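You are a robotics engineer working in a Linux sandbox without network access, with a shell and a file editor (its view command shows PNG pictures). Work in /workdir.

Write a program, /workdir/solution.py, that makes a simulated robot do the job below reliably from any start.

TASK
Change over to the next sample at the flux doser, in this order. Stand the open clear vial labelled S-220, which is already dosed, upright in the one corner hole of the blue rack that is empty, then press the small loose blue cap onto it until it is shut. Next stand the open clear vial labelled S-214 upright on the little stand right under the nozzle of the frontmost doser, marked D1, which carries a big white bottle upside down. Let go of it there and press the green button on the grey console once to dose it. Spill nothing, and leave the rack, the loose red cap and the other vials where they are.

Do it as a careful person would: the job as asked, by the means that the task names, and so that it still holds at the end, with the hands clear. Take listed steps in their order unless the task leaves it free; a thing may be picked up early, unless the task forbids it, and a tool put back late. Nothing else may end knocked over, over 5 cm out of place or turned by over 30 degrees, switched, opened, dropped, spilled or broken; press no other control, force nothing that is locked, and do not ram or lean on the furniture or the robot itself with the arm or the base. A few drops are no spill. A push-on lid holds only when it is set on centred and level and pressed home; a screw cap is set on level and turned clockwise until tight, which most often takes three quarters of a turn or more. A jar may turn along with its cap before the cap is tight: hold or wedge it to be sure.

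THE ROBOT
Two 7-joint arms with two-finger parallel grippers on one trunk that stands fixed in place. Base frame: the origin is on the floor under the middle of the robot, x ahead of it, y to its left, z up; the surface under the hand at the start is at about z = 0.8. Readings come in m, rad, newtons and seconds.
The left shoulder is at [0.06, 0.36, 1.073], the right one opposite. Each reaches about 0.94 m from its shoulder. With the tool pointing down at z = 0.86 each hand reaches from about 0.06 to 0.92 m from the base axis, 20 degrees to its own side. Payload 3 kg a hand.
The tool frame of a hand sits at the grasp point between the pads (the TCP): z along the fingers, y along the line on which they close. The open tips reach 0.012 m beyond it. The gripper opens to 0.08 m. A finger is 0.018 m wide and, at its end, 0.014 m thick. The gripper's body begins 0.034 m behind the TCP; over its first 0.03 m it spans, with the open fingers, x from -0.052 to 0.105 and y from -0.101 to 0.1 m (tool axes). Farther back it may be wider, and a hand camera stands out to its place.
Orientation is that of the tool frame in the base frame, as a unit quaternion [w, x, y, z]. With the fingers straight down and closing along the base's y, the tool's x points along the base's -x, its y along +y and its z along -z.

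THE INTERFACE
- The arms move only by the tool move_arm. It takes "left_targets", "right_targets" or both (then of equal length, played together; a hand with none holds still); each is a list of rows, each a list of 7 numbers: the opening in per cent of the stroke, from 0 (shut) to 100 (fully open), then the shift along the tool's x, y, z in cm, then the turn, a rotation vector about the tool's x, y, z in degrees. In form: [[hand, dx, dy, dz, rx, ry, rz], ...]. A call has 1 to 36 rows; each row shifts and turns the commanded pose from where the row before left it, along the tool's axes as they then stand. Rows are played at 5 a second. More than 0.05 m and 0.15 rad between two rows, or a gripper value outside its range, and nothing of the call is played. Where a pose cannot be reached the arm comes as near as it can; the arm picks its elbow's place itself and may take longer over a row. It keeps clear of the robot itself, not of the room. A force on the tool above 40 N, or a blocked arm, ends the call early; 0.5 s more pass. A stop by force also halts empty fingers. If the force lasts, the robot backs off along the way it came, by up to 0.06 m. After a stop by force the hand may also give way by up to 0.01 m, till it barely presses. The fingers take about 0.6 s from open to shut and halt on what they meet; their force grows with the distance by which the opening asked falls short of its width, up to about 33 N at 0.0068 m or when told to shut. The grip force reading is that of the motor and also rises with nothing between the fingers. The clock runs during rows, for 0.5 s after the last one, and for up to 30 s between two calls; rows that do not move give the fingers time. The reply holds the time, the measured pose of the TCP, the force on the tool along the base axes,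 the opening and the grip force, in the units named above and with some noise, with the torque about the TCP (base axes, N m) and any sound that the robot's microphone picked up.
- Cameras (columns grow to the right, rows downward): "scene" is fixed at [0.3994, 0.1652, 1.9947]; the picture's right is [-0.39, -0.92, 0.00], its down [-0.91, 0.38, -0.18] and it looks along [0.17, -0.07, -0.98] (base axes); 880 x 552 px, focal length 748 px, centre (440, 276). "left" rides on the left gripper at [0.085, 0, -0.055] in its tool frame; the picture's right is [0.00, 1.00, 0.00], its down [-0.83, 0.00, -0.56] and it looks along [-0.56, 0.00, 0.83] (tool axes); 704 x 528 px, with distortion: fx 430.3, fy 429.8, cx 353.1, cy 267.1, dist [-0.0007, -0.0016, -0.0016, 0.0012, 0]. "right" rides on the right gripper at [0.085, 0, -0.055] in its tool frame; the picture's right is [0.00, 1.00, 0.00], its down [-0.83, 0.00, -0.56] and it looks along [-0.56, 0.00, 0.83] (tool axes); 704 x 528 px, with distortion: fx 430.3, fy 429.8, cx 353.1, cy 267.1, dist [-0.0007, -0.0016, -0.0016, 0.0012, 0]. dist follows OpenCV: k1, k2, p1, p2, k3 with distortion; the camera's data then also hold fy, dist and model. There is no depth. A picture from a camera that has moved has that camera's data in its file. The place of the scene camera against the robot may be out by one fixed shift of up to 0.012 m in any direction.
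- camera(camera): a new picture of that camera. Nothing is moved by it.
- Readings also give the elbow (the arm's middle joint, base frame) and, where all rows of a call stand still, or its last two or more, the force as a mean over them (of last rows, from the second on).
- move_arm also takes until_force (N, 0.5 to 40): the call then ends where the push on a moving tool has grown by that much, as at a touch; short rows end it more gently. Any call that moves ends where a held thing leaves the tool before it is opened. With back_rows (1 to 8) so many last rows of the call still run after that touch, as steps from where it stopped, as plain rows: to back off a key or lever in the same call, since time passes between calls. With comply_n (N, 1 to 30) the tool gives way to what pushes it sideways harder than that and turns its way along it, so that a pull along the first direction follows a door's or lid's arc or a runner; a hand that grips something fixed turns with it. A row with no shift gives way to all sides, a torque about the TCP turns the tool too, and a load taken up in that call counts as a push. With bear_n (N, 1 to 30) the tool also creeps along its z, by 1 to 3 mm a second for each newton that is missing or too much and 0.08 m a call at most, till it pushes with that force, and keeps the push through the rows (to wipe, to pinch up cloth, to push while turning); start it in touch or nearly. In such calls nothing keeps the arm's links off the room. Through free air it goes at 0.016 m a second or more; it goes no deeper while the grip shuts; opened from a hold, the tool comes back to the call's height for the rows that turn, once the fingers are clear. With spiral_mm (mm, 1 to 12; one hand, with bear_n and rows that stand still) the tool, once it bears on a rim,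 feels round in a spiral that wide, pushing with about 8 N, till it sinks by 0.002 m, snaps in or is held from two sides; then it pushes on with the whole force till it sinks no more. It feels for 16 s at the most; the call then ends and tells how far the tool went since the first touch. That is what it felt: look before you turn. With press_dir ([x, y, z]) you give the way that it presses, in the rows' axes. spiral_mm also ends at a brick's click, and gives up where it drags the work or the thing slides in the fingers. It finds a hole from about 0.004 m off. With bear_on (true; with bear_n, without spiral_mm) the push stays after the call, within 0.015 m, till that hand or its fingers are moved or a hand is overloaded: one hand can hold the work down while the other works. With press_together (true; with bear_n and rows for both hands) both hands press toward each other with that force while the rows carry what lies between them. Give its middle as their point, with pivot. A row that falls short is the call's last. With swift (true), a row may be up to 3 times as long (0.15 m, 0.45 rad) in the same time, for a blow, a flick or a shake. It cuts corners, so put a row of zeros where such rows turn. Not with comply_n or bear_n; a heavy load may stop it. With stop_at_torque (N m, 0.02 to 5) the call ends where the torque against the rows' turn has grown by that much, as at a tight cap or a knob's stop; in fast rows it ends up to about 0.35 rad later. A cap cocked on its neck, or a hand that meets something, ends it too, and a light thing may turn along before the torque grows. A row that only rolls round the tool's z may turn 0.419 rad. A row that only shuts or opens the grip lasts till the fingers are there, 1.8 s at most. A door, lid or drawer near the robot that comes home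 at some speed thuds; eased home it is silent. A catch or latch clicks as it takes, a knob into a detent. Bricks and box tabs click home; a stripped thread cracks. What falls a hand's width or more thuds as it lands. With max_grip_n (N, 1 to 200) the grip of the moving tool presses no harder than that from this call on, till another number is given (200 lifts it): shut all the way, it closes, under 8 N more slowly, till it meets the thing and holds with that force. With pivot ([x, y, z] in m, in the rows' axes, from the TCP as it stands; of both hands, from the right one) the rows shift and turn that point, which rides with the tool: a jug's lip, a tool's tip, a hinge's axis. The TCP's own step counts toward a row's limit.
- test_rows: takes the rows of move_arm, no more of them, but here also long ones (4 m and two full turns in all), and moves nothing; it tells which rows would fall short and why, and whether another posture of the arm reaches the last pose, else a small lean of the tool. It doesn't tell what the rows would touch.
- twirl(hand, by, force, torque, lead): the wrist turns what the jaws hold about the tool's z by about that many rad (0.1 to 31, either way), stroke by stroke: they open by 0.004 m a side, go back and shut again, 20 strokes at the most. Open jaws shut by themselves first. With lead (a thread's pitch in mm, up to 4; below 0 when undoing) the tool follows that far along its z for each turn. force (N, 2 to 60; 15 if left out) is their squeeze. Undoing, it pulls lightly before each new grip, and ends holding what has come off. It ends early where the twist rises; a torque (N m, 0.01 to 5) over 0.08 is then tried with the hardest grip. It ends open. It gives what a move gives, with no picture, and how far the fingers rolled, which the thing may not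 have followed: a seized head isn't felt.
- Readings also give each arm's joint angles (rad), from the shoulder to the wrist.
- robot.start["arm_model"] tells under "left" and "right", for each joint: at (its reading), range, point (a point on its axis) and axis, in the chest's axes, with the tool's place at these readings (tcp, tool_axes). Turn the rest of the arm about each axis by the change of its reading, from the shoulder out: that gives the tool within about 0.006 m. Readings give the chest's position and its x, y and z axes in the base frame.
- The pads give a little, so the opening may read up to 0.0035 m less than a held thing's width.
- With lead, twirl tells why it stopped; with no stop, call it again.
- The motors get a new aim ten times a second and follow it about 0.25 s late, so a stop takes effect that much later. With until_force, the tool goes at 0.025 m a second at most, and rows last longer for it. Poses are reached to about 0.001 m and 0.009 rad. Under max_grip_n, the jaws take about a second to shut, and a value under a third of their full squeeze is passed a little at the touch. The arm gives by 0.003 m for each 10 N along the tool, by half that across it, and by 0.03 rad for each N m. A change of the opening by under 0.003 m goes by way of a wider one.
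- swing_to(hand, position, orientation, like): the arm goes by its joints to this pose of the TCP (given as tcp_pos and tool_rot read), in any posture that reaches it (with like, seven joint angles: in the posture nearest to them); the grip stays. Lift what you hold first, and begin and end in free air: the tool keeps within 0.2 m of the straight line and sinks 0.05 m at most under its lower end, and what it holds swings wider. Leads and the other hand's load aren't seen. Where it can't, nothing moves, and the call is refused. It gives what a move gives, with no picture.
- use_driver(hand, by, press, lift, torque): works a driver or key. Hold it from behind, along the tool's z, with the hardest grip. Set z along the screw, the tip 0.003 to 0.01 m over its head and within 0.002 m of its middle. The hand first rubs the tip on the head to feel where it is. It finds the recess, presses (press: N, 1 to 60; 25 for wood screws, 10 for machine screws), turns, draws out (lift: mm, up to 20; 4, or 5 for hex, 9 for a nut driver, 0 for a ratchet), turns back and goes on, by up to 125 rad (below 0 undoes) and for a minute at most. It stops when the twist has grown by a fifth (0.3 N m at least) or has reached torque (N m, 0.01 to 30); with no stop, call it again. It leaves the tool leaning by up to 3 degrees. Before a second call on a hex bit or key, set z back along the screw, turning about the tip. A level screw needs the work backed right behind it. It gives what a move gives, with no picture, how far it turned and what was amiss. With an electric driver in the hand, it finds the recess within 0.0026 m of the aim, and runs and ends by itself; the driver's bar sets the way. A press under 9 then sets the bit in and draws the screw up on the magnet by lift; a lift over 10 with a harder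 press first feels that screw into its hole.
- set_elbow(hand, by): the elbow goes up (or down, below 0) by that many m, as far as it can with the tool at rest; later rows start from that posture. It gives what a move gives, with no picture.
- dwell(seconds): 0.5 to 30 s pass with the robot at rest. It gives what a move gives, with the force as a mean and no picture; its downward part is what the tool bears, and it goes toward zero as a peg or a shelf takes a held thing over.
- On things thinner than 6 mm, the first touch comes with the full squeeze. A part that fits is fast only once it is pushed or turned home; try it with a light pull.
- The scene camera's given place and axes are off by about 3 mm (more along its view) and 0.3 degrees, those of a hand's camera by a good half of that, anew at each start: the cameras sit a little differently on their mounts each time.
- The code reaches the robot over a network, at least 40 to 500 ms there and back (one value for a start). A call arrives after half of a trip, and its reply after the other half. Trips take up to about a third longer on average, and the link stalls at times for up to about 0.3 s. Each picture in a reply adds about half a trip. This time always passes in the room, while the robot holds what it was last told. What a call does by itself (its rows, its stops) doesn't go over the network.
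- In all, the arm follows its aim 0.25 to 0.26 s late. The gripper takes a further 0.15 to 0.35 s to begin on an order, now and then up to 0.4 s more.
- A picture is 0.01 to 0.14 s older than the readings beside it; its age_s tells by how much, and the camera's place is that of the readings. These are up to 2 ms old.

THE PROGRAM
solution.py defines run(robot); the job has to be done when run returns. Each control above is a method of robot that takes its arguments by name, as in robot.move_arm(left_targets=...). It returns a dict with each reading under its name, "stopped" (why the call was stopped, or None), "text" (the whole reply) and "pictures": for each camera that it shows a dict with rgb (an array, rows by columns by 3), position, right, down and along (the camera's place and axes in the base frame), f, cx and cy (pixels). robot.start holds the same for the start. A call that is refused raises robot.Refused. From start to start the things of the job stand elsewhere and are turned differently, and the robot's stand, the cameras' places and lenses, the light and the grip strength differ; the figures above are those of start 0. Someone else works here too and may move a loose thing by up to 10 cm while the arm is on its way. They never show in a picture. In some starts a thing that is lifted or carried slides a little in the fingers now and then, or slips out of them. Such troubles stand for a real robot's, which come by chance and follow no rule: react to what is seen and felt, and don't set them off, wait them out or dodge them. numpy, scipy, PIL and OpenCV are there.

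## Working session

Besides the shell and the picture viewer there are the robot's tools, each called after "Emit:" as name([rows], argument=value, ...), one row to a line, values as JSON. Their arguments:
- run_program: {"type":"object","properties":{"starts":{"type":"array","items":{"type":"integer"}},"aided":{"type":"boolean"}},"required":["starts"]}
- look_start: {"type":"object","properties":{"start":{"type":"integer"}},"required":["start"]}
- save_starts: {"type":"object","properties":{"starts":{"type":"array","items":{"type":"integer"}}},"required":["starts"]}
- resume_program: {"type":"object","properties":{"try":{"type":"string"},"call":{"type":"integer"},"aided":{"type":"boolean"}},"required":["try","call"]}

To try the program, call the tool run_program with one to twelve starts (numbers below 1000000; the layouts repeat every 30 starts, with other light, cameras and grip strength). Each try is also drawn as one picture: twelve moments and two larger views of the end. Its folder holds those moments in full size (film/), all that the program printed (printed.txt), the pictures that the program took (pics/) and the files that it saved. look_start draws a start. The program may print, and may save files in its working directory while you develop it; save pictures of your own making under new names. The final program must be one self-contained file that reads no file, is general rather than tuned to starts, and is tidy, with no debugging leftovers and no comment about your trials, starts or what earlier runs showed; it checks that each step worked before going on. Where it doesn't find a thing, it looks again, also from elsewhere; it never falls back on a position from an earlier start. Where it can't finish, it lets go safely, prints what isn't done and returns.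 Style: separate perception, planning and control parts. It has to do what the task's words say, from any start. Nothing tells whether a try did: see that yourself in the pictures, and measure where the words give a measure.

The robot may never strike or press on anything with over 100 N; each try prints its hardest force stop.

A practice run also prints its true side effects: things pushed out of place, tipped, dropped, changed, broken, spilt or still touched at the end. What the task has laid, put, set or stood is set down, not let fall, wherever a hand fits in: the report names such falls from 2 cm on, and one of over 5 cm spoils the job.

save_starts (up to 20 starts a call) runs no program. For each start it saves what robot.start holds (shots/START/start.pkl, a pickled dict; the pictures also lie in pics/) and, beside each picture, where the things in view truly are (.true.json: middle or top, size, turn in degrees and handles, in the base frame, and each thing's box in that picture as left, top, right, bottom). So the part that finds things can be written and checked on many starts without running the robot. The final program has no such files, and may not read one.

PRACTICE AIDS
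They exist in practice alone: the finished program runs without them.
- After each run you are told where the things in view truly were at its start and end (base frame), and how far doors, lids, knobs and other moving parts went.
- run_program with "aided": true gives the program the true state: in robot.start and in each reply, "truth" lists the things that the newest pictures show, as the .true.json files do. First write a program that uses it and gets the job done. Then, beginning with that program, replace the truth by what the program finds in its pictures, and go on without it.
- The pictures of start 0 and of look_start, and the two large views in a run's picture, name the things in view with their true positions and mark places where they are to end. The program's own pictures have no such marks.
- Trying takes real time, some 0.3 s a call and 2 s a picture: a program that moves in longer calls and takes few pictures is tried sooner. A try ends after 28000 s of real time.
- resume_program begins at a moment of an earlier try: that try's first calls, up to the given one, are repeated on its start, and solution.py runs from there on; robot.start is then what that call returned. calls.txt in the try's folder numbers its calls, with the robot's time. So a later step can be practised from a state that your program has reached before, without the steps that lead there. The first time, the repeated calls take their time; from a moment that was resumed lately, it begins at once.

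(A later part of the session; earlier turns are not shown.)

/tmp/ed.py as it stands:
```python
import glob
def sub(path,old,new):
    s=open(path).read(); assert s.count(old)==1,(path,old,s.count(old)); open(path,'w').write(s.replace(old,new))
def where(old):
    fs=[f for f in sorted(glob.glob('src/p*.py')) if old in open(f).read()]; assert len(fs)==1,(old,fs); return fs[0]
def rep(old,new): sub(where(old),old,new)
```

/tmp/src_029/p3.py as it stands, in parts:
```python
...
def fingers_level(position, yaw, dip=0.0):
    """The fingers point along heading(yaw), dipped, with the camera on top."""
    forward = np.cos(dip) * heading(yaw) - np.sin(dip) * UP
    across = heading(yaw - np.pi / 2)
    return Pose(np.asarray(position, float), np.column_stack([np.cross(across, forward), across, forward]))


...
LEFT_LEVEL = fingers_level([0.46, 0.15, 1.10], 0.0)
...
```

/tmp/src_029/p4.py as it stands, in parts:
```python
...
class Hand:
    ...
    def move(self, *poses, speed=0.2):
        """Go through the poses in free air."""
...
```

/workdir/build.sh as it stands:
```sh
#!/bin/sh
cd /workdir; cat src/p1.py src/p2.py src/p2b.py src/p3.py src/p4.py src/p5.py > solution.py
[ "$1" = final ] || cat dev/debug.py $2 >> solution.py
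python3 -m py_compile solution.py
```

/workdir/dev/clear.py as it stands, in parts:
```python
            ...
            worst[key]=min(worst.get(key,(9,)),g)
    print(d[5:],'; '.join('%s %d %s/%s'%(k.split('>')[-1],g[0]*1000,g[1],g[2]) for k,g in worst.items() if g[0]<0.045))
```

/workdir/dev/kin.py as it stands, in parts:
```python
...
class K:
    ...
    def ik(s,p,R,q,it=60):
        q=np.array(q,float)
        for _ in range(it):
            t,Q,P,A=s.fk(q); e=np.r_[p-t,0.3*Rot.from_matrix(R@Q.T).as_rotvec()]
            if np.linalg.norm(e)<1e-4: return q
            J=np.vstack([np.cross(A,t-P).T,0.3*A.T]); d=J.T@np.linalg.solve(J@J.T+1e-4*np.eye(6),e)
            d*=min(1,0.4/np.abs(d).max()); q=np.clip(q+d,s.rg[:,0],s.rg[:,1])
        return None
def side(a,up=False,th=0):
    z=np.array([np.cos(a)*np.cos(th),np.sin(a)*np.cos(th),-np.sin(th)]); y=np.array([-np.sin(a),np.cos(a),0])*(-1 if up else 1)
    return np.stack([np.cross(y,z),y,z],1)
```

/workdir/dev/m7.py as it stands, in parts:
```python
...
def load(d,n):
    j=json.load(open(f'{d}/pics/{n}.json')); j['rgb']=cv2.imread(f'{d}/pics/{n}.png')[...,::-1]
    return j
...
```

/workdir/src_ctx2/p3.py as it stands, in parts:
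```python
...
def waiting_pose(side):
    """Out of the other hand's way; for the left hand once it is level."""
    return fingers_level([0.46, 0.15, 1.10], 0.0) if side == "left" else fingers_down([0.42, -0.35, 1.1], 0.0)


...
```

Emit:
run_program(starts=[240,242,245,246,248,249,251,252,263,265])

```text
start 240: the program ran to its end; ended at 314 s after 140 calls; force stops 0; side effects: none; picture: runs/032_start240/film.png
truly, at the start (base frame, m): dosed sample vial middle [0.442, -0.095, 0.831], turned -150.0 degrees; corner blue rack well top [0.702, -0.248, 0.804], turned -90.0 degrees; sample vial middle [0.66, -0.122, 0.835], turned -90.0 degrees; first doser stand top [0.906, 0.369, 0.995], turned -90.0 degrees; dose button middle [0.729, 0.072, 0.856], slid to -0.0 (shut 0.0, open 0.004); front mixer clamp middle [0.671, 0.484, 1.268], turned to 0.0 degrees (shut 0.0, open 155.0); front mixer cup middle [0.682, 0.483, 1.206], turned to 0.0 degrees (shut 0.0, open 360.0); vial cap middle [0.66, -0.248, 0.865], turned -90.0 degrees; jar lid middle [0.674, -0.34, 0.859], turned -90.0 degrees; vial cap middle [0.66, -0.164, 0.865], turned -90.0 degrees; jar lid middle [0.674, -0.425, 0.859], turned -90.0 degrees
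truly, at the end (base frame, m): dosed sample vial middle [0.704, -0.248, 0.835], turned -174.0 degrees; corner blue rack well top [0.702, -0.248, 0.804], turned -90.0 degrees; sample vial middle [0.906, 0.37, 1.026], turned 35.0 degrees; first doser stand top [0.906, 0.369, 0.995], turned -90.0 degrees; dose button middle [0.729, 0.072, 0.856], slid to -0.0 (shut 0.0, open 0.004); vial cap middle [0.57, 0.15, 0.804], turned -90.0 degrees; jar lid middle [0.674, -0.34, 0.859], turned -90.0 degrees; vial cap middle [0.66, -0.248, 0.865], turned -90.0 degrees; jar lid middle [0.674, -0.425, 0.859], turned -90.0 degrees; grams dial middle [0.729, 0.128, 0.86], turned to 0.0 degrees (shut 0.0, open 100.0); doser dial middle [0.729, 0.192, 0.86], turned to 0.0 degrees (shut 0.0, open 135.0); rejected sample vial middle [0.66, -0.248, 0.835], turned -90.0 degrees; iron ore jar middle [0.674, -0.34, 0.831], turned -90.0 degrees; extraction switch middle [0.729, 0.26, 0.86], turned to 60.0 degrees (shut 0.0, open 60.0); limestone jar middle [0.674, -0.425, 0.831], turned -90.0 degrees; vial cap middle [0.704, -0.248, 0.865], turned -116.0 degrees
truly, parts that move: dose button slides from 0 (shut) to 4 (open) mm: -0 at the start, -0 to 4 on the way, -0 at the end; front mixer clamp turns from 0 (shut) to 155 (open) degrees: 0 at the start, 0 to 0 on the way, 0 at the end; front mixer cup turns from 0 (shut) to 360 (open) degrees: 0 at the start, 0 to 0 on the way, 0 at the end; front mixer button slides from 0 (shut) to 4 (open) mm: -0 at the start, -0 to -0 on the way, -0 at the end; grams dial turns from 0 (shut) to 100 (open) degrees: 0 at the start, 0 to 0 on the way, 0 at the end; rear mixer button slides from 0 (shut) to 4 (open) mm: -0 at the start, -0 to -0 on the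 way, -0 at the end; doser dial turns from 0 (shut) to 135 (open) degrees: 0 at the start, 0 to 0 on the way, 0 at the end; emergency stop button slides from 0 (shut) to 8 (open) mm: 0 at the start, 0 to 0 on the way, 0 at the end
Done.

start 242: the program ran to its end; ended at 305 s after 132 calls; force stops 0; side effects: none; picture: runs/032_start242/film.png
truly, at the start (base frame, m): dosed sample vial middle [0.559, -0.111, 0.831], turned 89.0 degrees; corner blue rack well top [0.731, -0.249, 0.804], turned -68.0 degrees; sample vial middle [0.645, -0.147, 0.835], turned -68.0 degrees; first doser stand top [0.856, 0.37, 0.995], turned -90.0 degrees; dose button middle [0.679, 0.072, 0.856], slid to -0.0 (shut 0.0, open 0.004); front mixer cup middle [0.632, 0.483, 1.206], turned to 0.0 degrees (shut 0.0, open 360.0); dosing cap middle [0.856, 0.37, 1.286], turned -90.0 degrees; extraction switch middle [0.679, 0.26, 0.86], turned to 60.0 degrees (shut 0.0, open 60.0); reset switch middle [0.671, 0.328, 0.86], turned to 60.0 degrees (shut 0.0, open 60.0); doser dial middle [0.679, 0.192, 0.86], turned to 0.0 degrees (shut 0.0, open 135.0); grams dial middle [0.679, 0.128, 0.86], turned to 0.0 degrees (shut 0.0, open 100.0); main switch middle [0.76, 0.26, 0.859], turned to 90.0 degrees (shut 0.0, open 90.0); flux bottle middle [0.856, 0.37, 1.431], turned -90.0 degrees; vial cap middle [0.52, 0.15, 0.804], turned -90.0 degrees; vial cap middle [0.661, -0.186, 0.865], turned -68.0 degrees; vial cap middle [0.692, -0.264, 0.865], turned -68.0 degrees
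truly, at the end (base frame, m): dosed sample vial middle [0.731, -0.249, 0.835], turned 72.0 degrees; corner blue rack well top [0.731, -0.249, 0.804], turned -68.0 degrees; sample vial middle [0.856, 0.37, 1.026], turned 34.0 degrees; first doser stand top [0.856, 0.37, 0.995], turned -90.0 degrees; dose button middle [0.679, 0.072, 0.856], slid to -0.0 (shut 0.0, open 0.004); vial cap middle [0.52, 0.15, 0.804], turned -90.0 degrees; grams dial middle [0.679, 0.128, 0.86], turned to 0.0 degrees (shut 0.0, open 100.0); doser dial middle [0.679, 0.192, 0.86], turned to 0.0 degrees (shut 0.0, open 135.0); extraction switch middle [0.679, 0.26, 0.86], turned to 60.0 degrees (shut 0.0, open 60.0); front mixer button middle [0.679, 0.024, 0.856], slid to -0.0 (shut 0.0, open 0.004); reset switch middle [0.671, 0.328, 0.86], turned to 60.0 degrees (shut 0.0, open 60.0); vial cap middle [0.692, -0.264, 0.865], turned -68.0 degrees; rear mixer button middle [0.679, -0.024, 0.856], slid to -0.0 (shut 0.0, open 0.004); vial cap middle [0.661, -0.186, 0.865], turned -68.0 degrees; front mixer cup middle [0.632, 0.483, 1.206], turned to 0.0 degrees (shut 0.0, open 360.0); rejected sample vial middle [0.692, -0.264, 0.835], turned -68.0 degrees
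truly, parts that move: dose button slides from 0 (shut) to 4 (open) mm: -0 at the start, -0 to 3.5 on the way, -0 at the end; front mixer cup turns from 0 (shut) to 360 (open) degrees: 0 at the start, 0 to 0 on the way, 0 at the end; extraction switch turns from 0 (shut) to 60 (open) degrees: 60 at the start, 60 to 60 on the way, 60 at the end; reset switch turns from 0 (shut) to 60 (open) degrees: 60 at the start, 60 to 60 on the way, 60 at the end; doser dial turns from 0 (shut) to 135 (open) degrees: 0 at the start, 0 to 0 on the way, 0 at the end; grams dial turns from 0 (shut) to 100 (open) degrees: 0 at the start, 0 to 0 on the way, 0 at the end; main switch turns from 0 (shut) to 90 (open) degrees: 90 at the start, 90 to 90 on the way, 90 at the end; front mixer button slides from 0 (shut) to 4 (open) mm: -0 at the start, -0 to -0 on the way, -0 at the end
Done.

start 245: the program ran to its end; ended at 285 s after 128 calls; force stops 0; side effects: none; picture: runs/032_start245/film.png
truly, at the start (base frame, m): dosed sample vial middle [0.55, -0.082, 0.831], turned -102.0 degrees; corner blue rack well top [0.679, -0.248, 0.804], turned -90.0 degrees; sample vial middle [0.637, -0.122, 0.835], turned -90.0 degrees; first doser stand top [0.906, 0.369, 0.995], turned -90.0 degrees; dose button middle [0.729, 0.072, 0.856], slid to -0.0 (shut 0.0, open 0.004); front mixer cup middle [0.682, 0.483, 1.206], turned to 0.0 degrees (shut 0.0, open 360.0); extraction switch middle [0.729, 0.26, 0.86], turned to 60.0 degrees (shut 0.0, open 60.0); reset switch middle [0.721, 0.328, 0.86], turned to 60.0 degrees (shut 0.0, open 60.0); doser dial middle [0.729, 0.192, 0.86], turned to 0.0 degrees (shut 0.0, open 135.0); vial cap middle [0.637, -0.248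, 0.865], turned -90.0 degrees; vial cap middle [0.637, -0.164, 0.865], turned -90.0 degrees; vial cap middle [0.57, 0.15, 0.804], turned -90.0 degrees; grams dial middle [0.729, 0.128, 0.86], turned to 0.0 degrees (shut 0.0, open 100.0); dosing cap middle [0.906, 0.369, 1.286], turned -90.0 degrees; jar lid middle [0.651, -0.34, 0.859], turned -90.0 degrees; rejected sample vial middle [0.637, -0.248, 0.835], turned -90.0 degrees
truly, at the end (base frame, m): dosed sample vial middle [0.678, -0.248, 0.835], turned -118.0 degrees; sample vial middle [0.905, 0.37, 1.026], turned -61.0 degrees; first doser stand top [0.906, 0.369, 0.995], turned -90.0 degrees; dose button middle [0.729, 0.072, 0.856], slid to -0.0 (shut 0.0, open 0.004); vial cap middle [0.57, 0.15, 0.804], turned -90.0 degrees; jar lid middle [0.651, -0.34, 0.859], turned -90.0 degrees; vial cap middle [0.637, -0.248, 0.865], turned -90.0 degrees; jar lid middle [0.651, -0.425, 0.859], turned -90.0 degrees; iron ore jar middle [0.651, -0.34, 0.831], turned -90.0 degrees; rejected sample vial middle [0.637, -0.248, 0.835], turned -90.0 degrees; grams dial middle [0.729, 0.128, 0.86], turned to 0.0 degrees (shut 0.0, open 100.0); doser dial middle [0.729, 0.192, 0.86], turned to 0.0 degrees (shut 0.0, open 135.0); vial cap middle [0.678, -0.248, 0.865], turned -112.0 degrees; limestone jar middle [0.651, -0.425, 0.831], turned -90.0 degrees; vial cap middle [0.637, -0.164, 0.865], turned -90.0 degrees; extraction switch middle [0.729, 0.26, 0.86], turned to 60.0 degrees (shut 0.0, open 60.0)
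truly, parts that move: dose button slides from 0 (shut) to 4 (open) mm: -0 at the start, -0 to 3.4 on the way, -0 at the end; front mixer cup turns from 0 (shut) to 360 (open) degrees: 0 at the start, 0 to 0 on the way, 0 at the end; extraction switch turns from 0 (shut) to 60 (open) degrees: 60 at the start, 60 to 60 on the way, 60 at the end; reset switch turns from 0 (shut) to 60 (open) degrees: 60 at the start, 60 to 60 on the way, 60 at the end; doser dial turns from 0 (shut) to 135 (open) degrees: 0 at the start, 0 to 0 on the way, 0 at the end; grams dial turns from 0 (shut) to 100 (open) degrees: 0 at the start, 0 to 0 on the way, 0 at the end; front mixer button slides from 0 (shut) to 4 (open) mm: -0 at the start, -0 to -0 on the way, -0 at the end; rear mixer button slides from 0 (shut) to 4 (open) mm: -0 at the start, -0 to -0 on the way, -0 at the end
Done.

start 246: the program ran to its end; ended at 291 s after 123 calls; force stops 0; side effects: none; picture: runs/032_start246/film.png
truly, at the start (base frame, m): dosed sample vial middle [0.401, -0.164, 0.831], turned -139.0 degrees; corner blue rack well top [0.523, -0.372, 0.804], turned -119.0 degrees; sample vial middle [0.547, -0.242, 0.835], turned -119.0 degrees; first doser stand top [0.756, 0.37, 0.995], turned -90.0 degrees; dose button middle [0.579, 0.072, 0.856], slid to -0.0 (shut 0.0, open 0.004); vial cap middle [0.527, -0.278, 0.865], turned -119.0 degrees; vial cap middle [0.486, -0.352, 0.865], turned -119.0 degrees; front mixer cup middle [0.532, 0.483, 1.206], turned to 0.0 degrees (shut 0.0, open 360.0); grams dial middle [0.579, 0.128, 0.86], turned to 0.0 degrees (shut 0.0, open 100.0); front mixer clamp middle [0.521, 0.484, 1.268], turned to 0.0 degrees (shut 0.0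, open 155.0); doser dial middle [0.579, 0.192, 0.86], turned to 0.0 degrees (shut 0.0, open 135.0); blank vial middle [0.564, -0.299, 0.835], turned -119.0 degrees; blank vial middle [0.584, -0.262, 0.835], turned -119.0 degrees; jar lid middle [0.565, -0.455, 0.859], turned -90.0 degrees; front mixer button middle [0.579, 0.024, 0.856], slid to -0.0 (shut 0.0, open 0.004); small vial rack middle [0.535, -0.307, 0.821], turned -119.0 degrees
truly, at the end (base frame, m): dosed sample vial middle [0.523, -0.372, 0.835], turned -174.0 degrees; sample vial middle [0.756, 0.37, 1.026], turned -58.0 degrees; first doser stand top [0.756, 0.37, 0.995], turned -90.0 degrees; dose button middle [0.579, 0.072, 0.856], slid to -0.0 (shut 0.0, open 0.004); vial cap middle [0.486, -0.352, 0.865], turned -119.0 degrees; vial cap middle [0.523, -0.372, 0.865], turned -141.0 degrees; vial cap middle [0.527, -0.278, 0.865], turned -119.0 degrees; grams dial middle [0.579, 0.128, 0.86], turned to 0.0 degrees (shut 0.0, open 100.0); doser dial middle [0.579, 0.192, 0.86], turned to 0.0 degrees (shut 0.0, open 135.0); rejected sample vial middle [0.486, -0.352, 0.835], turned -119.0 degrees; extraction switch middle [0.579, 0.26, 0.86], turned to 60.0 degrees (shut 0.0, open 60.0); sample vial middle [0.527, -0.278, 0.835], turned -119.0 degrees; vial cap middle [0.42, 0.15, 0.804], turned -90.0 degrees; jar lid middle [0.565, -0.455, 0.859], turned -90.0 degrees; front mixer button middle [0.579, 0.024, 0.856], slid to -0.0 (shut 0.0, open 0.004); small vial rack middle [0.535, -0.307, 0.821], turned -119.0 degrees
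truly, parts that move: dose button slides from 0 (shut) to 4 (open) mm: -0 at the start, -0 to 3.5 on the way, -0 at the end; front mixer cup turns from 0 (shut) to 360 (open) degrees: 0 at the start, 0 to 0 on the way, 0 at the end; grams dial turns from 0 (shut) to 100 (open) degrees: 0 at the start, 0 to 0 on the way, 0 at the end; front mixer clamp turns from 0 (shut) to 155 (open) degrees: 0 at the start, 0 to 0 on the way, 0 at the end; doser dial turns from 0 (shut) to 135 (open) degrees: 0 at the start, 0 to 0 on the way, 0 at the end; front mixer button slides from 0 (shut) to 4 (open) mm: -0 at the start, -0 to -0 on the way, -0 at the end; reset switch turns from 0 (shut) to 60 (open) degrees: 60 at the start, 60 to 60 on the way, 60 at the end; rear mixer button slides from 0 (shut) to 4 (open) mm: -0 at the start, -0 to -0 on the way, -0 at the end
Done.

start 248: the program ran to its end; ended at 289 s after 126 calls; force stops 0; side effects: none; picture: runs/032_start248/film.png
truly, at the start (base frame, m): dosed sample vial middle [0.381, -0.054, 0.831], turned -136.0 degrees; corner blue rack well top [0.561, -0.248, 0.804], turned -90.0 degrees; sample vial middle [0.519, -0.122, 0.835], turned -90.0 degrees; first doser stand top [0.856, 0.37, 0.995], turned -90.0 degrees; dose button middle [0.679, 0.072, 0.856], slid to -0.0 (shut 0.0, open 0.004); front mixer cup middle [0.632, 0.483, 1.206], turned to 0.0 degrees (shut 0.0, open 360.0); front mixer clamp middle [0.621, 0.484, 1.268], turned to 0.0 degrees (shut 0.0, open 155.0); dosing cap middle [0.856, 0.37, 1.286], turned -90.0 degrees; extraction switch middle [0.679, 0.26, 0.86], turned to 60.0 degrees (shut 0.0, open 60.0); doser dial middle [0.679, 0.192, 0.86], turned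 to 0.0 degrees (shut 0.0, open 135.0); reset switch middle [0.671, 0.328, 0.86], turned to 60.0 degrees (shut 0.0, open 60.0); grams dial middle [0.679, 0.128, 0.86], turned to 0.0 degrees (shut 0.0, open 100.0); main switch middle [0.76, 0.26, 0.859], turned to 90.0 degrees (shut 0.0, open 90.0); flux bottle middle [0.856, 0.37, 1.431], turned -90.0 degrees; vial cap middle [0.519, -0.248, 0.865], turned -90.0 degrees; vial cap middle [0.519, -0.164, 0.865], turned -90.0 degrees
truly, at the end (base frame, m): dosed sample vial middle [0.561, -0.247, 0.835], turned -167.0 degrees; corner blue rack well top [0.561, -0.248, 0.804], turned -90.0 degrees; sample vial middle [0.855, 0.369, 1.026], turned 36.0 degrees; first doser stand top [0.856, 0.37, 0.995], turned -90.0 degrees; dose button middle [0.679, 0.072, 0.856], slid to -0.0 (shut 0.0, open 0.004); jar lid middle [0.533, -0.34, 0.859], turned -90.0 degrees; vial cap middle [0.519, -0.248, 0.865], turned -90.0 degrees; jar lid middle [0.533, -0.425, 0.859], turned -90.0 degrees; vial cap middle [0.561, -0.247, 0.865], turned -116.0 degrees; iron ore jar middle [0.533, -0.34, 0.831], turned -90.0 degrees; rejected sample vial middle [0.519, -0.248, 0.835], turned -90.0 degrees; vial cap middle [0.52, 0.15, 0.804], turned -90.0 degrees; limestone jar middle [0.533, -0.425, 0.831], turned -90.0 degrees; vial cap middle [0.519, -0.164, 0.865], turned -90.0 degrees; grams dial middle [0.679, 0.128, 0.86], turned to 0.0 degrees (shut 0.0, open 100.0); doser dial middle [0.679, 0.192, 0.86], turned to 0.0 degrees (shut 0.0, open 135.0)
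truly, parts that move: dose button slides from 0 (shut) to 4 (open) mm: -0 at the start, -0 to 3.6 on the way, -0 at the end; front mixer cup turns from 0 (shut) to 360 (open) degrees: 0 at the start, 0 to 0 on the way, 0 at the end; front mixer clamp turns from 0 (shut) to 155 (open) degrees: 0 at the start, 0 to 0 on the way, 0 at the end; extraction switch turns from 0 (shut) to 60 (open) degrees: 60 at the start, 60 to 60 on the way, 60 at the end; doser dial turns from 0 (shut) to 135 (open) degrees: 0 at the start, 0 to 0 on the way, 0 at the end; reset switch turns from 0 (shut) to 60 (open) degrees: 60 at the start, 60 to 60 on the way, 60 at the end; grams dial turns from 0 (shut) to 100 (open) degrees: 0 at the start, 0 to 0 on the way, 0 at the end; main switch turns from 0 (shut) to 90 (open) degrees: 90 at the start, 90 to 90 on the way, 90 at the end
Done.

start 249: the program ran to its end; ended at 313 s after 153 calls; force stops 0; side effects: none; picture: runs/032_start249/film.png
truly, at the start (base frame, m): dosed sample vial middle [0.456, -0.14, 0.831], turned 125.0 degrees; corner blue rack well top [0.608, -0.248, 0.804], turned -90.0 degrees; sample vial middle [0.566, -0.122, 0.835], turned -90.0 degrees; first doser stand top [0.906, 0.369, 0.995], turned -90.0 degrees; dose button middle [0.729, 0.072, 0.856], slid to -0.0 (shut 0.0, open 0.004); front mixer clamp middle [0.671, 0.484, 1.268], turned to 0.0 degrees (shut 0.0, open 155.0); front mixer cup middle [0.682, 0.483, 1.206], turned to 0.0 degrees (shut 0.0, open 360.0); vial cap middle [0.566, -0.248, 0.865], turned -90.0 degrees; vial cap middle [0.566, -0.164, 0.865], turned -90.0 degrees; jar lid middle [0.58, -0.34, 0.859], turned -90.0 degrees; rejected sample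 vial middle [0.566, -0.248, 0.835], turned -90.0 degrees; jar lid middle [0.58, -0.425, 0.859], turned -90.0 degrees; sample vial middle [0.566, -0.164, 0.835], turned -90.0 degrees; iron ore jar middle [0.58, -0.34, 0.831], turned -90.0 degrees; blank vial middle [0.608, -0.164, 0.835], turned -90.0 degrees; small vial rack middle [0.587, -0.185, 0.821], turned -90.0 degrees
truly, at the end (base frame, m): dosed sample vial middle [0.607, -0.249, 0.835], turned 108.0 degrees; corner blue rack well top [0.608, -0.248, 0.804], turned -90.0 degrees; sample vial middle [0.906, 0.369, 1.026], turned 42.0 degrees; first doser stand top [0.906, 0.369, 0.995], turned -90.0 degrees; dose button middle [0.729, 0.072, 0.856], slid to -0.0 (shut 0.0, open 0.004); jar lid middle [0.58, -0.34, 0.859], turned -90.0 degrees; vial cap middle [0.566, -0.248, 0.865], turned -90.0 degrees; jar lid middle [0.58, -0.425, 0.859], turned -90.0 degrees; vial cap middle [0.57, 0.15, 0.804], turned -90.0 degrees; vial cap middle [0.607, -0.249, 0.865], turned -116.0 degrees; iron ore jar middle [0.58, -0.34, 0.831], turned -90.0 degrees; rejected sample vial middle [0.566, -0.248, 0.835], turned -90.0 degrees; limestone jar middle [0.58, -0.425, 0.831], turned -90.0 degrees; vial cap middle [0.566, -0.164, 0.865], turned -90.0 degrees; sample vial middle [0.566, -0.164, 0.835], turned -90.0 degrees; grams dial middle [0.729, 0.128, 0.86], turned to 0.0 degrees (shut 0.0, open 100.0)
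truly, parts that move: dose button slides from 0 (shut) to 4 (open) mm: -0 at the start, -0 to 3.5 on the way, -0 at the end; front mixer clamp turns from 0 (shut) to 155 (open) degrees: 0 at the start, 0 to 0 on the way, 0 at the end; front mixer cup turns from 0 (shut) to 360 (open) degrees: 0 at the start, 0 to 0 on the way, 0 at the end; front mixer button slides from 0 (shut) to 4 (open) mm: -0 at the start, -0 to -0 on the way, -0 at the end; grams dial turns from 0 (shut) to 100 (open) degrees: 0 at the start, 0 to 0 on the way, 0 at the end; rear mixer button slides from 0 (shut) to 4 (open) mm: -0 at the start, -0 to -0 on the way, -0 at the end; doser dial turns from 0 (shut) to 135 (open) degrees: 0 at the start, 0 to 0 on the way, 0 at the end; emergency stop button slides from 0 (shut) to 8 (open) mm: 0 at the start, 0 to 0 on the way, 0 at the end
Done.

start 251: the program ran to its end; ended at 335 s after 131 calls; force stops 0; side effects: none; picture: runs/032_start251/film.png
truly, at the start (base frame, m): dosed sample vial middle [0.469, -0.038, 0.831], turned -174.0 degrees; corner blue rack well top [0.655, -0.248, 0.804], turned -90.0 degrees; sample vial middle [0.613, -0.122, 0.835], turned -90.0 degrees; first doser stand top [0.906, 0.369, 0.995], turned -90.0 degrees; dose button middle [0.729, 0.072, 0.856], slid to -0.0 (shut 0.0, open 0.004); front mixer cup middle [0.682, 0.483, 1.206], turned to 0.0 degrees (shut 0.0, open 360.0); front mixer clamp middle [0.671, 0.484, 1.268], turned to 0.0 degrees (shut 0.0, open 155.0); vial cap middle [0.613, -0.248, 0.865], turned -90.0 degrees; vial cap middle [0.613, -0.164, 0.865], turned -90.0 degrees; jar lid middle [0.627, -0.34, 0.859], turned -90.0 degrees; rejected sample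 vial middle [0.613, -0.248, 0.835], turned -90.0 degrees; dosing cap middle [0.906, 0.369, 1.286], turned -90.0 degrees; jar lid middle [0.627, -0.425, 0.859], turned -90.0 degrees; sample vial middle [0.613, -0.164, 0.835], turned -90.0 degrees; iron ore jar middle [0.627, -0.34, 0.831], turned -90.0 degrees; blank vial middle [0.655, -0.164, 0.835], turned -90.0 degrees
truly, at the end (base frame, m): dosed sample vial middle [0.657, -0.247, 0.835], turned 160.0 degrees; corner blue rack well top [0.655, -0.248, 0.804], turned -90.0 degrees; sample vial middle [0.906, 0.369, 1.026], turned -67.0 degrees; first doser stand top [0.906, 0.369, 0.995], turned -90.0 degrees; dose button middle [0.729, 0.072, 0.856], slid to -0.0 (shut 0.0, open 0.004); vial cap middle [0.57, 0.15, 0.804], turned -90.0 degrees; jar lid middle [0.627, -0.34, 0.859], turned -90.0 degrees; vial cap middle [0.613, -0.248, 0.865], turned -90.0 degrees; jar lid middle [0.627, -0.425, 0.859], turned -90.0 degrees; iron ore jar middle [0.627, -0.34, 0.831], turned -90.0 degrees; rejected sample vial middle [0.613, -0.248, 0.835], turned -90.0 degrees; vial cap middle [0.657, -0.247, 0.865], turned -119.0 degrees; limestone jar middle [0.627, -0.425, 0.831], turned -90.0 degrees; vial cap middle [0.613, -0.164, 0.865], turned -90.0 degrees; grams dial middle [0.729, 0.128, 0.86], turned to 0.0 degrees (shut 0.0, open 100.0); doser dial middle [0.729, 0.192, 0.86], turned to 0.0 degrees (shut 0.0, open 135.0)
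truly, parts that move: dose button slides from 0 (shut) to 4 (open) mm: -0 at the start, -0 to 3.6 on the way, -0 at the end; front mixer cup turns from 0 (shut) to 360 (open) degrees: 0 at the start, 0 to 0 on the way, 0 at the end; front mixer clamp turns from 0 (shut) to 155 (open) degrees: 0 at the start, 0 to 0 on the way, 0 at the end; front mixer button slides from 0 (shut) to 4 (open) mm: -0 at the start, -0 to -0 on the way, -0 at the end; grams dial turns from 0 (shut) to 100 (open) degrees: 0 at the start, 0 to 0 on the way, 0 at the end; rear mixer button slides from 0 (shut) to 4 (open) mm: -0 at the start, -0 to -0 on the way, -0 at the end; emergency stop button slides from 0 (shut) to 8 (open) mm: 0 at the start, 0 to 0 on the way, 0 at the end; doser dial turns from 0 (shut) to 135 (open) degrees: 0 at the start, 0 to 0 on the way, 0 at the end
Done.

start 252: the program ran to its end; ended at 282 s after 126 calls; force stops 0; side effects: none; picture: runs/032_start252/film.png
truly, at the start (base frame, m): dosed sample vial middle [0.283, -0.113, 0.831], turned -180.0 degrees; corner blue rack well top [0.45, -0.298, 0.804], turned -90.0 degrees; sample vial middle [0.408, -0.172, 0.835], turned -90.0 degrees; first doser stand top [0.706, 0.32, 0.995], turned -90.0 degrees; dose button middle [0.529, 0.022, 0.856], slid to -0.0 (shut 0.0, open 0.004); dosing cap middle [0.706, 0.32, 1.286], turned -90.0 degrees; front mixer cup middle [0.481, 0.433, 1.206], turned to 0.0 degrees (shut 0.0, open 360.0); front mixer clamp middle [0.471, 0.434, 1.268], turned to 0.0 degrees (shut 0.0, open 155.0); flux bottle middle [0.706, 0.32, 1.431], turned -90.0 degrees; vial cap middle [0.408, -0.298, 0.865], turned -90.0 degrees; vial cap middle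 [0.408, -0.214, 0.865], turned -90.0 degrees; jar lid middle [0.422, -0.39, 0.859], turned -90.0 degrees; extraction switch middle [0.529, 0.21, 0.86], turned to 60.0 degrees (shut 0.0, open 60.0); blank vial middle [0.45, -0.214, 0.835], turned -90.0 degrees; doser dial middle [0.529, 0.142, 0.86], turned to 0.0 degrees (shut 0.0, open 135.0); rejected sample vial middle [0.408, -0.298, 0.835], turned -90.0 degrees
truly, at the end (base frame, m): dosed sample vial middle [0.45, -0.298, 0.835], turned 142.0 degrees; corner blue rack well top [0.45, -0.298, 0.804], turned -90.0 degrees; sample vial middle [0.705, 0.32, 1.026], turned 34.0 degrees; first doser stand top [0.706, 0.32, 0.995], turned -90.0 degrees; dose button middle [0.529, 0.022, 0.856], slid to -0.0 (shut 0.0, open 0.004); vial cap middle [0.408, -0.298, 0.865], turned -90.0 degrees; vial cap middle [0.45, -0.298, 0.865], turned -126.0 degrees; jar lid middle [0.422, -0.39, 0.859], turned -90.0 degrees; doser dial middle [0.529, 0.142, 0.86], turned to 0.0 degrees (shut 0.0, open 135.0); extraction switch middle [0.529, 0.21, 0.86], turned to 60.0 degrees (shut 0.0, open 60.0); grams dial middle [0.529, 0.078, 0.86], turned to 0.0 degrees (shut 0.0, open 100.0); jar lid middle [0.422, -0.475, 0.859], turned -90.0 degrees; vial cap middle [0.408, -0.214, 0.865], turned -90.0 degrees; rejected sample vial middle [0.408, -0.298, 0.835], turned -90.0 degrees; iron ore jar middle [0.422, -0.39, 0.831], turned -90.0 degrees; reset switch middle [0.521, 0.278, 0.86], turned to 60.0 degrees (shut 0.0, open 60.0)
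truly, parts that move: dose button slides from 0 (shut) to 4 (open) mm: -0 at the start, -0 to 3.7 on the way, -0 at the end; front mixer cup turns from 0 (shut) to 360 (open) degrees: 0 at the start, 0 to 0 on the way, 0 at the end; front mixer clamp turns from 0 (shut) to 155 (open) degrees: 0 at the start, 0 to 0 on the way, 0 at the end; extraction switch turns from 0 (shut) to 60 (open) degrees: 60 at the start, 60 to 60 on the way, 60 at the end; doser dial turns from 0 (shut) to 135 (open) degrees: 0 at the start, 0 to 0 on the way, 0 at the end; reset switch turns from 0 (shut) to 60 (open) degrees: 60 at the start, 60 to 60 on the way, 60 at the end; front mixer button slides from 0 (shut) to 4 (open) mm: -0 at the start, -0 to -0 on the way, -0 at the end; grams dial turns from 0 (shut) to 100 (open) degrees: 0 at the start, 0 to 0 on the way, 0 at the end
Done.

start 263: the program ran to its end; ended at 303 s after 135 calls; force stops 0; side effects: none; picture: runs/032_start263/film.png
truly, at the start (base frame, m): dosed sample vial middle [0.41, -0.103, 0.831], turned -133.0 degrees; sample vial middle [0.651, -0.089, 0.835], turned -90.0 degrees; first doser stand top [0.856, 0.37, 0.995], turned -90.0 degrees; dose button middle [0.679, 0.072, 0.856], slid to -0.0 (shut 0.0, open 0.004); vial cap middle [0.651, -0.215, 0.865], turned -90.0 degrees; vial cap middle [0.651, -0.131, 0.865], turned -90.0 degrees; jar lid middle [0.665, -0.307, 0.859], turned -90.0 degrees; rejected sample vial middle [0.651, -0.215, 0.835], turned -90.0 degrees; jar lid middle [0.665, -0.392, 0.859], turned -90.0 degrees; sample vial middle [0.651, -0.131, 0.835], turned -90.0 degrees; extraction switch middle [0.679, 0.26, 0.86], turned to 60.0 degrees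 (shut 0.0, open 60.0); iron ore jar middle [0.665, -0.307, 0.831], turned -90.0 degrees; reset switch middle [0.671, 0.328, 0.86], turned to 60.0 degrees (shut 0.0, open 60.0); small vial rack middle [0.672, -0.152, 0.821], turned -90.0 degrees; doser dial middle [0.679, 0.192, 0.86], turned to 0.0 degrees (shut 0.0, open 135.0); blank vial middle [0.693, -0.131, 0.835], turned -90.0 degrees
truly, at the end (base frame, m): dosed sample vial middle [0.694, -0.213, 0.835], turned -157.0 degrees; corner blue rack well top [0.693, -0.215, 0.804], turned -90.0 degrees; sample vial middle [0.856, 0.37, 1.026], turned -61.0 degrees; first doser stand top [0.856, 0.37, 0.995], turned -90.0 degrees; dose button middle [0.679, 0.072, 0.856], slid to -0.0 (shut 0.0, open 0.004); vial cap middle [0.52, 0.15, 0.804], turned -90.0 degrees; grams dial middle [0.679, 0.128, 0.86], turned to 0.0 degrees (shut 0.0, open 100.0); doser dial middle [0.679, 0.192, 0.86], turned to 0.0 degrees (shut 0.0, open 135.0); extraction switch middle [0.679, 0.26, 0.86], turned to 60.0 degrees (shut 0.0, open 60.0); jar lid middle [0.665, -0.392, 0.859], turned -90.0 degrees; jar lid middle [0.665, -0.307, 0.859], turned -90.0 degrees; front mixer button middle [0.679, 0.024, 0.856], slid to -0.0 (shut 0.0, open 0.004); vial cap middle [0.651, -0.215, 0.865], turned -90.0 degrees; reset switch middle [0.671, 0.328, 0.86], turned to 60.0 degrees (shut 0.0, open 60.0); limestone jar middle [0.665, -0.392, 0.831], turned -90.0 degrees; iron ore jar middle [0.665, -0.307, 0.831], turned -90.0 degrees
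truly, parts that move: dose button slides from 0 (shut) to 4 (open) mm: -0 at the start, -0 to 3.3 on the way, -0 at the end; extraction switch turns from 0 (shut) to 60 (open) degrees: 60 at the start, 60 to 60 on the way, 60 at the end; reset switch turns from 0 (shut) to 60 (open) degrees: 60 at the start, 60 to 60 on the way, 60 at the end; doser dial turns from 0 (shut) to 135 (open) degrees: 0 at the start, 0 to 0 on the way, 0 at the end; rear mixer button slides from 0 (shut) to 4 (open) mm: -0 at the start, -0 to -0 on the way, -0 at the end; front mixer button slides from 0 (shut) to 4 (open) mm: -0 at the start, -0 to -0 on the way, -0 at the end; grams dial turns from 0 (shut) to 100 (open) degrees: 0 at the start, 0 to 0 on the way, 0 at the end; emergency stop button slides from 0 (shut) to 8 (open) mm: 0 at the start, 0 to 0 on the way, 0 at the end
Done.

start 265: the program ran to its end; ended at 371 s after 155 calls; force stops 0; side effects: none; picture: runs/032_start265/film.png
truly, at the start (base frame, m): dosed sample vial middle [0.633, -0.136, 0.831], turned 174.0 degrees; corner blue rack well top [0.829, -0.248, 0.804], turned -90.0 degrees; sample vial middle [0.787, -0.122, 0.835], turned -90.0 degrees; first doser stand top [0.956, 0.37, 0.995], turned -90.0 degrees; dose button middle [0.779, 0.072, 0.856], slid to -0.0 (shut 0.0, open 0.004); front mixer clamp middle [0.721, 0.484, 1.268], turned to 0.0 degrees (shut 0.0, open 155.0); front mixer cup middle [0.731, 0.483, 1.206], turned to 0.0 degrees (shut 0.0, open 360.0)
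truly, at the end (base frame, m): dosed sample vial middle [0.829, -0.247, 0.835], turned 162.0 degrees; corner blue rack well top [0.829, -0.248, 0.804], turned -90.0 degrees; sample vial middle [0.955, 0.369, 1.026], turned -58.0 degrees; first doser stand top [0.956, 0.37, 0.995], turned -90.0 degrees; dose button middle [0.779, 0.072, 0.856], slid to -0.0 (shut 0.0, open 0.004); vial cap middle [0.62, 0.15, 0.804], turned -90.0 degrees; grams dial middle [0.779, 0.128, 0.86], turned to 0.0 degrees (shut 0.0, open 100.0); doser dial middle [0.779, 0.192, 0.86], turned to 0.0 degrees (shut 0.0, open 135.0); extraction switch middle [0.779, 0.26, 0.86], turned to 60.0 degrees (shut 0.0, open 60.0); front mixer button middle [0.779, 0.024, 0.856], slid to -0.0 (shut 0.0, open 0.004); reset switch middle [0.771, 0.328, 0.86], turned to 60.0 degrees (shut 0.0, open 60.0); rear mixer button middle [0.779, -0.024, 0.856], slid to -0.0 (shut 0.0, open 0.004); front mixer cup middle [0.731, 0.483, 1.206], turned to 0.0 degrees (shut 0.0, open 360.0); vial cap middle [0.787, -0.248, 0.865], turned -90.0 degrees; jar lid middle [0.801, -0.34, 0.859], turned -90.0 degrees
truly, parts that move: dose button slides from 0 (shut) to 4 (open) mm: -0 at the start, -0 to 3.5 on the way, -0 at the end; front mixer clamp turns from 0 (shut) to 155 (open) degrees: 0 at the start, 0 to 0 on the way, 0 at the end; front mixer cup turns from 0 (shut) to 360 (open) degrees: 0 at the start, 0 to 0 on the way, 0 at the end; front mixer button slides from 0 (shut) to 4 (open) mm: -0 at the start, -0 to -0 on the way, -0 at the end; rear mixer button slides from 0 (shut) to 4 (open) mm: -0 at the start, -0 to -0 on the way, -0 at the end; grams dial turns from 0 (shut) to 100 (open) degrees: 0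 at the start, 0 to 0 on the way, 0 at the end; emergency stop button slides from 0 (shut) to 8 (open) mm: 0 at the start, 0 to 0 on the way, 0 at the end; doser dial turns from 0 (shut) to 135 (open) degrees: 0 at the start, 0 to 0 on the way, 0 at the end
Done.
```

```bash
cd /workdir && python3 dev/clear.py runs/032_*; python3 dev/m8.py | grep -E "^032|Counter"; grep -c . runs/032_start248/log.txt; grep "hand_over" runs/032_start248/log.txt runs/032_start252/log.txt | cut -d: -f2- | sed 's/attempt>//; s/succeeds>//; s/load_doser>//' | cut -c1-150
```

```text
032_start240 hand_over:r 1 cam/cam; hand_over:l 0 cam/body2
032_start242 hand_over:r 0 cam/cam; hand_over:l 2 cam/body2
032_start245 hand_over:r 0 cam/cam; hand_over:l 1 cam/body2
032_start246 hand_over:r 1 cam/cam; hand_over:l 2 cam/body2; push:r 1 body/w5; dose:r 28 fing/w6
032_start248 hand_over:r 1 cam/cam; hand_over:l 1 cam/body2
032_start249 hand_over:r 1 cam/cam; hand_over:l 2 cam/body2
032_start251 hand_over:r 0 cam/cam; hand_over:l 2 cam/body2
032_start252 hand_over:r 0 cam/cam; hand_over:l 1 cam/cam; push:r 13 body/body2; dose:r 17 body/w7
032_start263 hand_over:r 1 cam/cam; hand_over:l 1 cam/body
032_start265 hand_over:r 1 cam/body2; hand_over:l 1 cam/body2
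032_start248 (0.1 -0.2 4.2) (0.1 -0.2 0.3)S
032_start249 (-0.5 -0.1 4.1) (-0.2 -0.4 0.3)S
032_start265 (0.7 1.0 4.6) (0.4 -0.9 -0.2)S
51 106 Counter({1: 29, 2: 13, 3: 5, 4: 3, 24: 1})
178
209.8 hand_over>travel>move r 17 [ 580.1 -170.7 1071.1] w 31.1 F [ 0.3  0.8 -1. ] T [-0.02  0.    0.02]  
212.3 hand_over>move l 9 [ 479.9   30.5 1044.7] w 79.8 F [ 0.5 -0.2  0.7] T [-0.01  0.02 -0.03]  
213.9 hand_over>set_opening l 2 [ 479.8   30.5 1044.8] w 51.4 F [ 0.7  0.6 -0.8] T [-0.02  0.01  0.  ]  
216.6 hand_over>move r 10 [ 579.5  -39.5 1072.4] w 31.1 F [ 0.6 -0.3  0.3] T [ 0.   -0.02 -0.02]  
220.1 hand_over>trim>move r 10 [ 580.7   30.5 1071.1] w 31.1 F [-0.4 -0.1  0.4] T [-0.02  0.02  0.  ]  
221.2 hand_over>trim>move r 2 [ 580.7   30.4 1071.3] w 31.1 F [-0.2  0.6 -1.2] T [ 0.   -0.03  0.03]  
222.3 hand_over>trim>move r 2 [ 580.6   31.7 1071.3] w 31.1 F [ 0.5 -0.1 -0.5] T [-0.01 -0.02  0.03]  
224.7 hand_over>move l 9 [ 540.2   29.9 1044.7] w 51.4 F [0.2 0.5 0.4] T [ 0.01 -0.01  0.  ]  
227.0 hand_over>feel l 8 [ 579.4   29.6 1044.6] w 51.4 F [ 0.9  0.  -0.7] T [ 0.03 -0.02  0.  ] 4 
228.7 hand_over>grip l 3 [ 579.2   30.5 1044.6] w 29.6 F [-0.8  1.8  0.7] T [ 0.   -0.02  0.02]  
230.1 hand_over>set_opening r 2 [ 580.8   30.8 1071.4] w 46.8 F [ 0.3 -0.5 -0.5] T [-0.01 -0.02  0.05]  
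232.4 hand_over>move r 8 [ 580.9   30.7 1112.3] w 46.8 F [-0.1  0.7  0.1] T [0.   0.02 0.01]  
235.4 hand_over>move r 12 [ 530.3 -218.  1112.2] w 46.8 F [ 0.   0.1 -0.7] T [-0.03  0.01  0.  ]  
205.9 hand_over>travel>move r 17 [ 580.2 -169.1 1072.7] w 31.5 F [-1.7  0.   0.3] T [-0.01  0.01 -0.01]  
208.4 hand_over>move l 9 [ 480.    29.5 1045.1] w 80.0 F [-0.3 -0.9  0.2] T [ 0.02 -0.01  0.01]  
209.9 hand_over>set_opening l 2 [ 480.1   29.6 1045.1] w 50.9 F [0.1 0.4 0.6] T [-0.01 -0.04 -0.01]  
212.6 hand_over>move r 10 [ 580.2  -39.8 1072.1] w 31.5 F [ 0.7 -0.3 -0.4] T [-0.01 -0.03  0.01]  
216.4 hand_over>trim>move r 10 [ 579.1   28.3 1070.5] w 31.5 F [ 0.8  0.1 -0.7] T [-0.02 -0.01 -0.02]  
217.5 hand_over>trim>move r 2 [ 579.7   28.8 1070.3] w 31.5 F [-0.1  0.1  0.4] T [ 0.02 -0.01 -0.01]  
219.8 hand_over>move l 8 [ 539.9   29.2 1045.1] w 50.9 F [ 0.2 -0.4 -0.4] T [-0.01  0.    0.01]  
222.3 hand_over>feel l 9 [ 580.4   30.4 1044.5] w 50.9 F [-0.1  0.3 -0.8] T [0.01 0.02 0.  ] 4 
223.9 hand_over>grip l 3 [ 580.6   30.1 1044.6] w 30.0 F [-0.1 -1.4  0.2] T [0.05 0.   0.  ]  
225.4 hand_over>set_opening r 2 [ 580.1   28.1 1070.6] w 47.2 F [-0.4  0.7  0.8] T [0.01 0.04 0.05]  
227.7 hand_over>move r 8 [ 580.1   28.8 1110.4] w 47.2 F [-0.5  0.1 -0.4] T [-0.01 -0.02  0.01]  
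230.8 hand_over>move r 12 [ 530.9 -221.3 1110.8] w 47.2 F [ 0.3 -0.4  0.3] T [ 0.03 -0.01 -0.03]  
```

```bash
cd /workdir && grep -n "LEFT_LEVEL" src/*.py; python3 - <<'EOF'
import sys,pickle,numpy as np
sys.path.insert(0,'dev')
from kin import *
np.set_printoptions(precision=2,suppress=True)
k=K('left'); print(k.rg.T)
for d in(246,252,265):
    C=pickle.load(open(f'runs/032_start{d}/calls.pkl','rb'))
    for c in C:
        if 'withdraw_left' in c['stack'] and abs(c['after']['left_tcp_pos'][0]-0.46)<0.003:
            q=np.array(c['after']['left_joint angles']); print(d,q,c['after']['left_elbow'])
    for p in([0.46,0.2,1.1],[0.46,0.25,1.1],[0.46,0.25,1.15],[0.46,0.25,1.2]):
        print('  ',p,k.ik(np.array(p),side(0,True),q))
    print('  F left in push:',[np.round(c['after']['left_contact_force'],1).tolist() for c in C if 'push' in c['stack']])
EOF
```

```text
src/p3.py:174:LEFT_LEVEL = fingers_level([0.46, 0.15, 1.10], 0.0)
src/p5.py:318:        hand.move(LEFT_LEVEL)
[[-2.86 -1.73 -2.86  0.1  -2.86 -0.58 -3.65]
 [ 2.86  1.73  2.86  3.04  2.86  3.12  2.08]]
246 [ 0.84 -0.49 -0.13  2.86 -2.29  1.06 -0.59] [0.0123, 0.4234, 1.3891]
246 [ 0.84 -0.49 -0.14  2.86 -2.28  1.06 -0.6 ] [0.0161, 0.4248, 1.3887]
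   [0.46, 0.2, 1.1] [ 0.76 -0.62 -0.22  2.94 -2.43  0.98 -0.6 ]
   [0.46, 0.25, 1.1] [ 0.66 -0.73 -0.32  3.   -2.61  0.89 -0.59]
   [0.46, 0.25, 1.15] [ 0.66 -0.85 -0.33  2.94 -2.52  0.77 -0.75]
   [0.46, 0.25, 1.2] [ 0.65 -0.92 -0.32  2.87 -2.4   0.67 -0.91]
  F left in push: [[0.1, 0.7, -0.1], [0.2, -0.2, -0.3], [-0.1, -0.4, 0.1], [-0.4, 0.0, -0.6]]
252 [ 0.69 -0.48  0.02  2.85 -2.27  1.01 -0.56] [0.0027, 0.4054, 1.3912]
252 [ 0.69 -0.48  0.01  2.85 -2.28  1.01 -0.55] [0.0006, 0.4079, 1.3914]
   [0.46, 0.2, 1.1] [ 0.62 -0.6  -0.08  2.93 -2.42  0.93 -0.54]
   [0.46, 0.25, 1.1] [ 0.54 -0.7  -0.18  2.99 -2.6   0.84 -0.51]
   [0.46, 0.25, 1.15] [ 0.53 -0.82 -0.2   2.93 -2.52  0.71 -0.66]
   [0.46, 0.25, 1.2] [ 0.52 -0.88 -0.21  2.85 -2.41  0.6  -0.81]
  F left in push: [[0.6, 0.3, -0.1], [0.9, 0.3, 0.3], [0.1, -0.6, 0.1], [0.5, -0.3, 0.4]]
265 [ 0.64 -0.48  0.07  2.86 -2.27  1.   -0.54] [-0.0004, 0.4012, 1.3943]
265 [ 0.62 -0.48  0.08  2.84 -2.26  0.98 -0.55] [-0.0044, 0.397, 1.3918]
   [0.46, 0.2, 1.1] [ 0.56 -0.6  -0.01  2.93 -2.42  0.91 -0.51]
   [0.46, 0.25, 1.1] [ 0.48 -0.7  -0.12  2.98 -2.6   0.82 -0.47]
   [0.46, 0.25, 1.15] [ 0.48 -0.81 -0.15  2.92 -2.53  0.69 -0.61]
   [0.46, 0.25, 1.2] [ 0.47 -0.87 -0.16  2.84 -2.42  0.57 -0.76]
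  F left in push: [[-0.8, -0.3, 0.5], [-0.1, -0.5, 0.0], [-0.6, -0.1, -0.2], [0.7, 0.4, 0.2], [0.8, -1.3, 0.0], [0.4, -0.5, -0.1]]
```

```bash
cd /workdir && python3 - <<'EOF'
import sys; sys.path.insert(0,'/tmp')
from ed import rep
rep('LEFT_LEVEL = fingers_level([0.46, 0.15, 1.10], 0.0)\n','')
rep('''def before_stand(stand, distance, z):''','''def waiting_pose(console):
    """Where the level left hand is clear of the mixer, and of the right arm at the rack or the button."""
    return fingers_level([0.46, console.origin[1] + 0.17, 1.15], 0.0)


def before_stand(stand, distance, z):''')
rep('hand.move(LEFT_LEVEL)','hand.move(waiting_pose(self.console))')
EOF
./build.sh dev && sed -i 's/if g\[0\]<0.045/if g[0]<0.06 and "hand_over" not in k/' dev/clear.py
```

```text
(no output)
```

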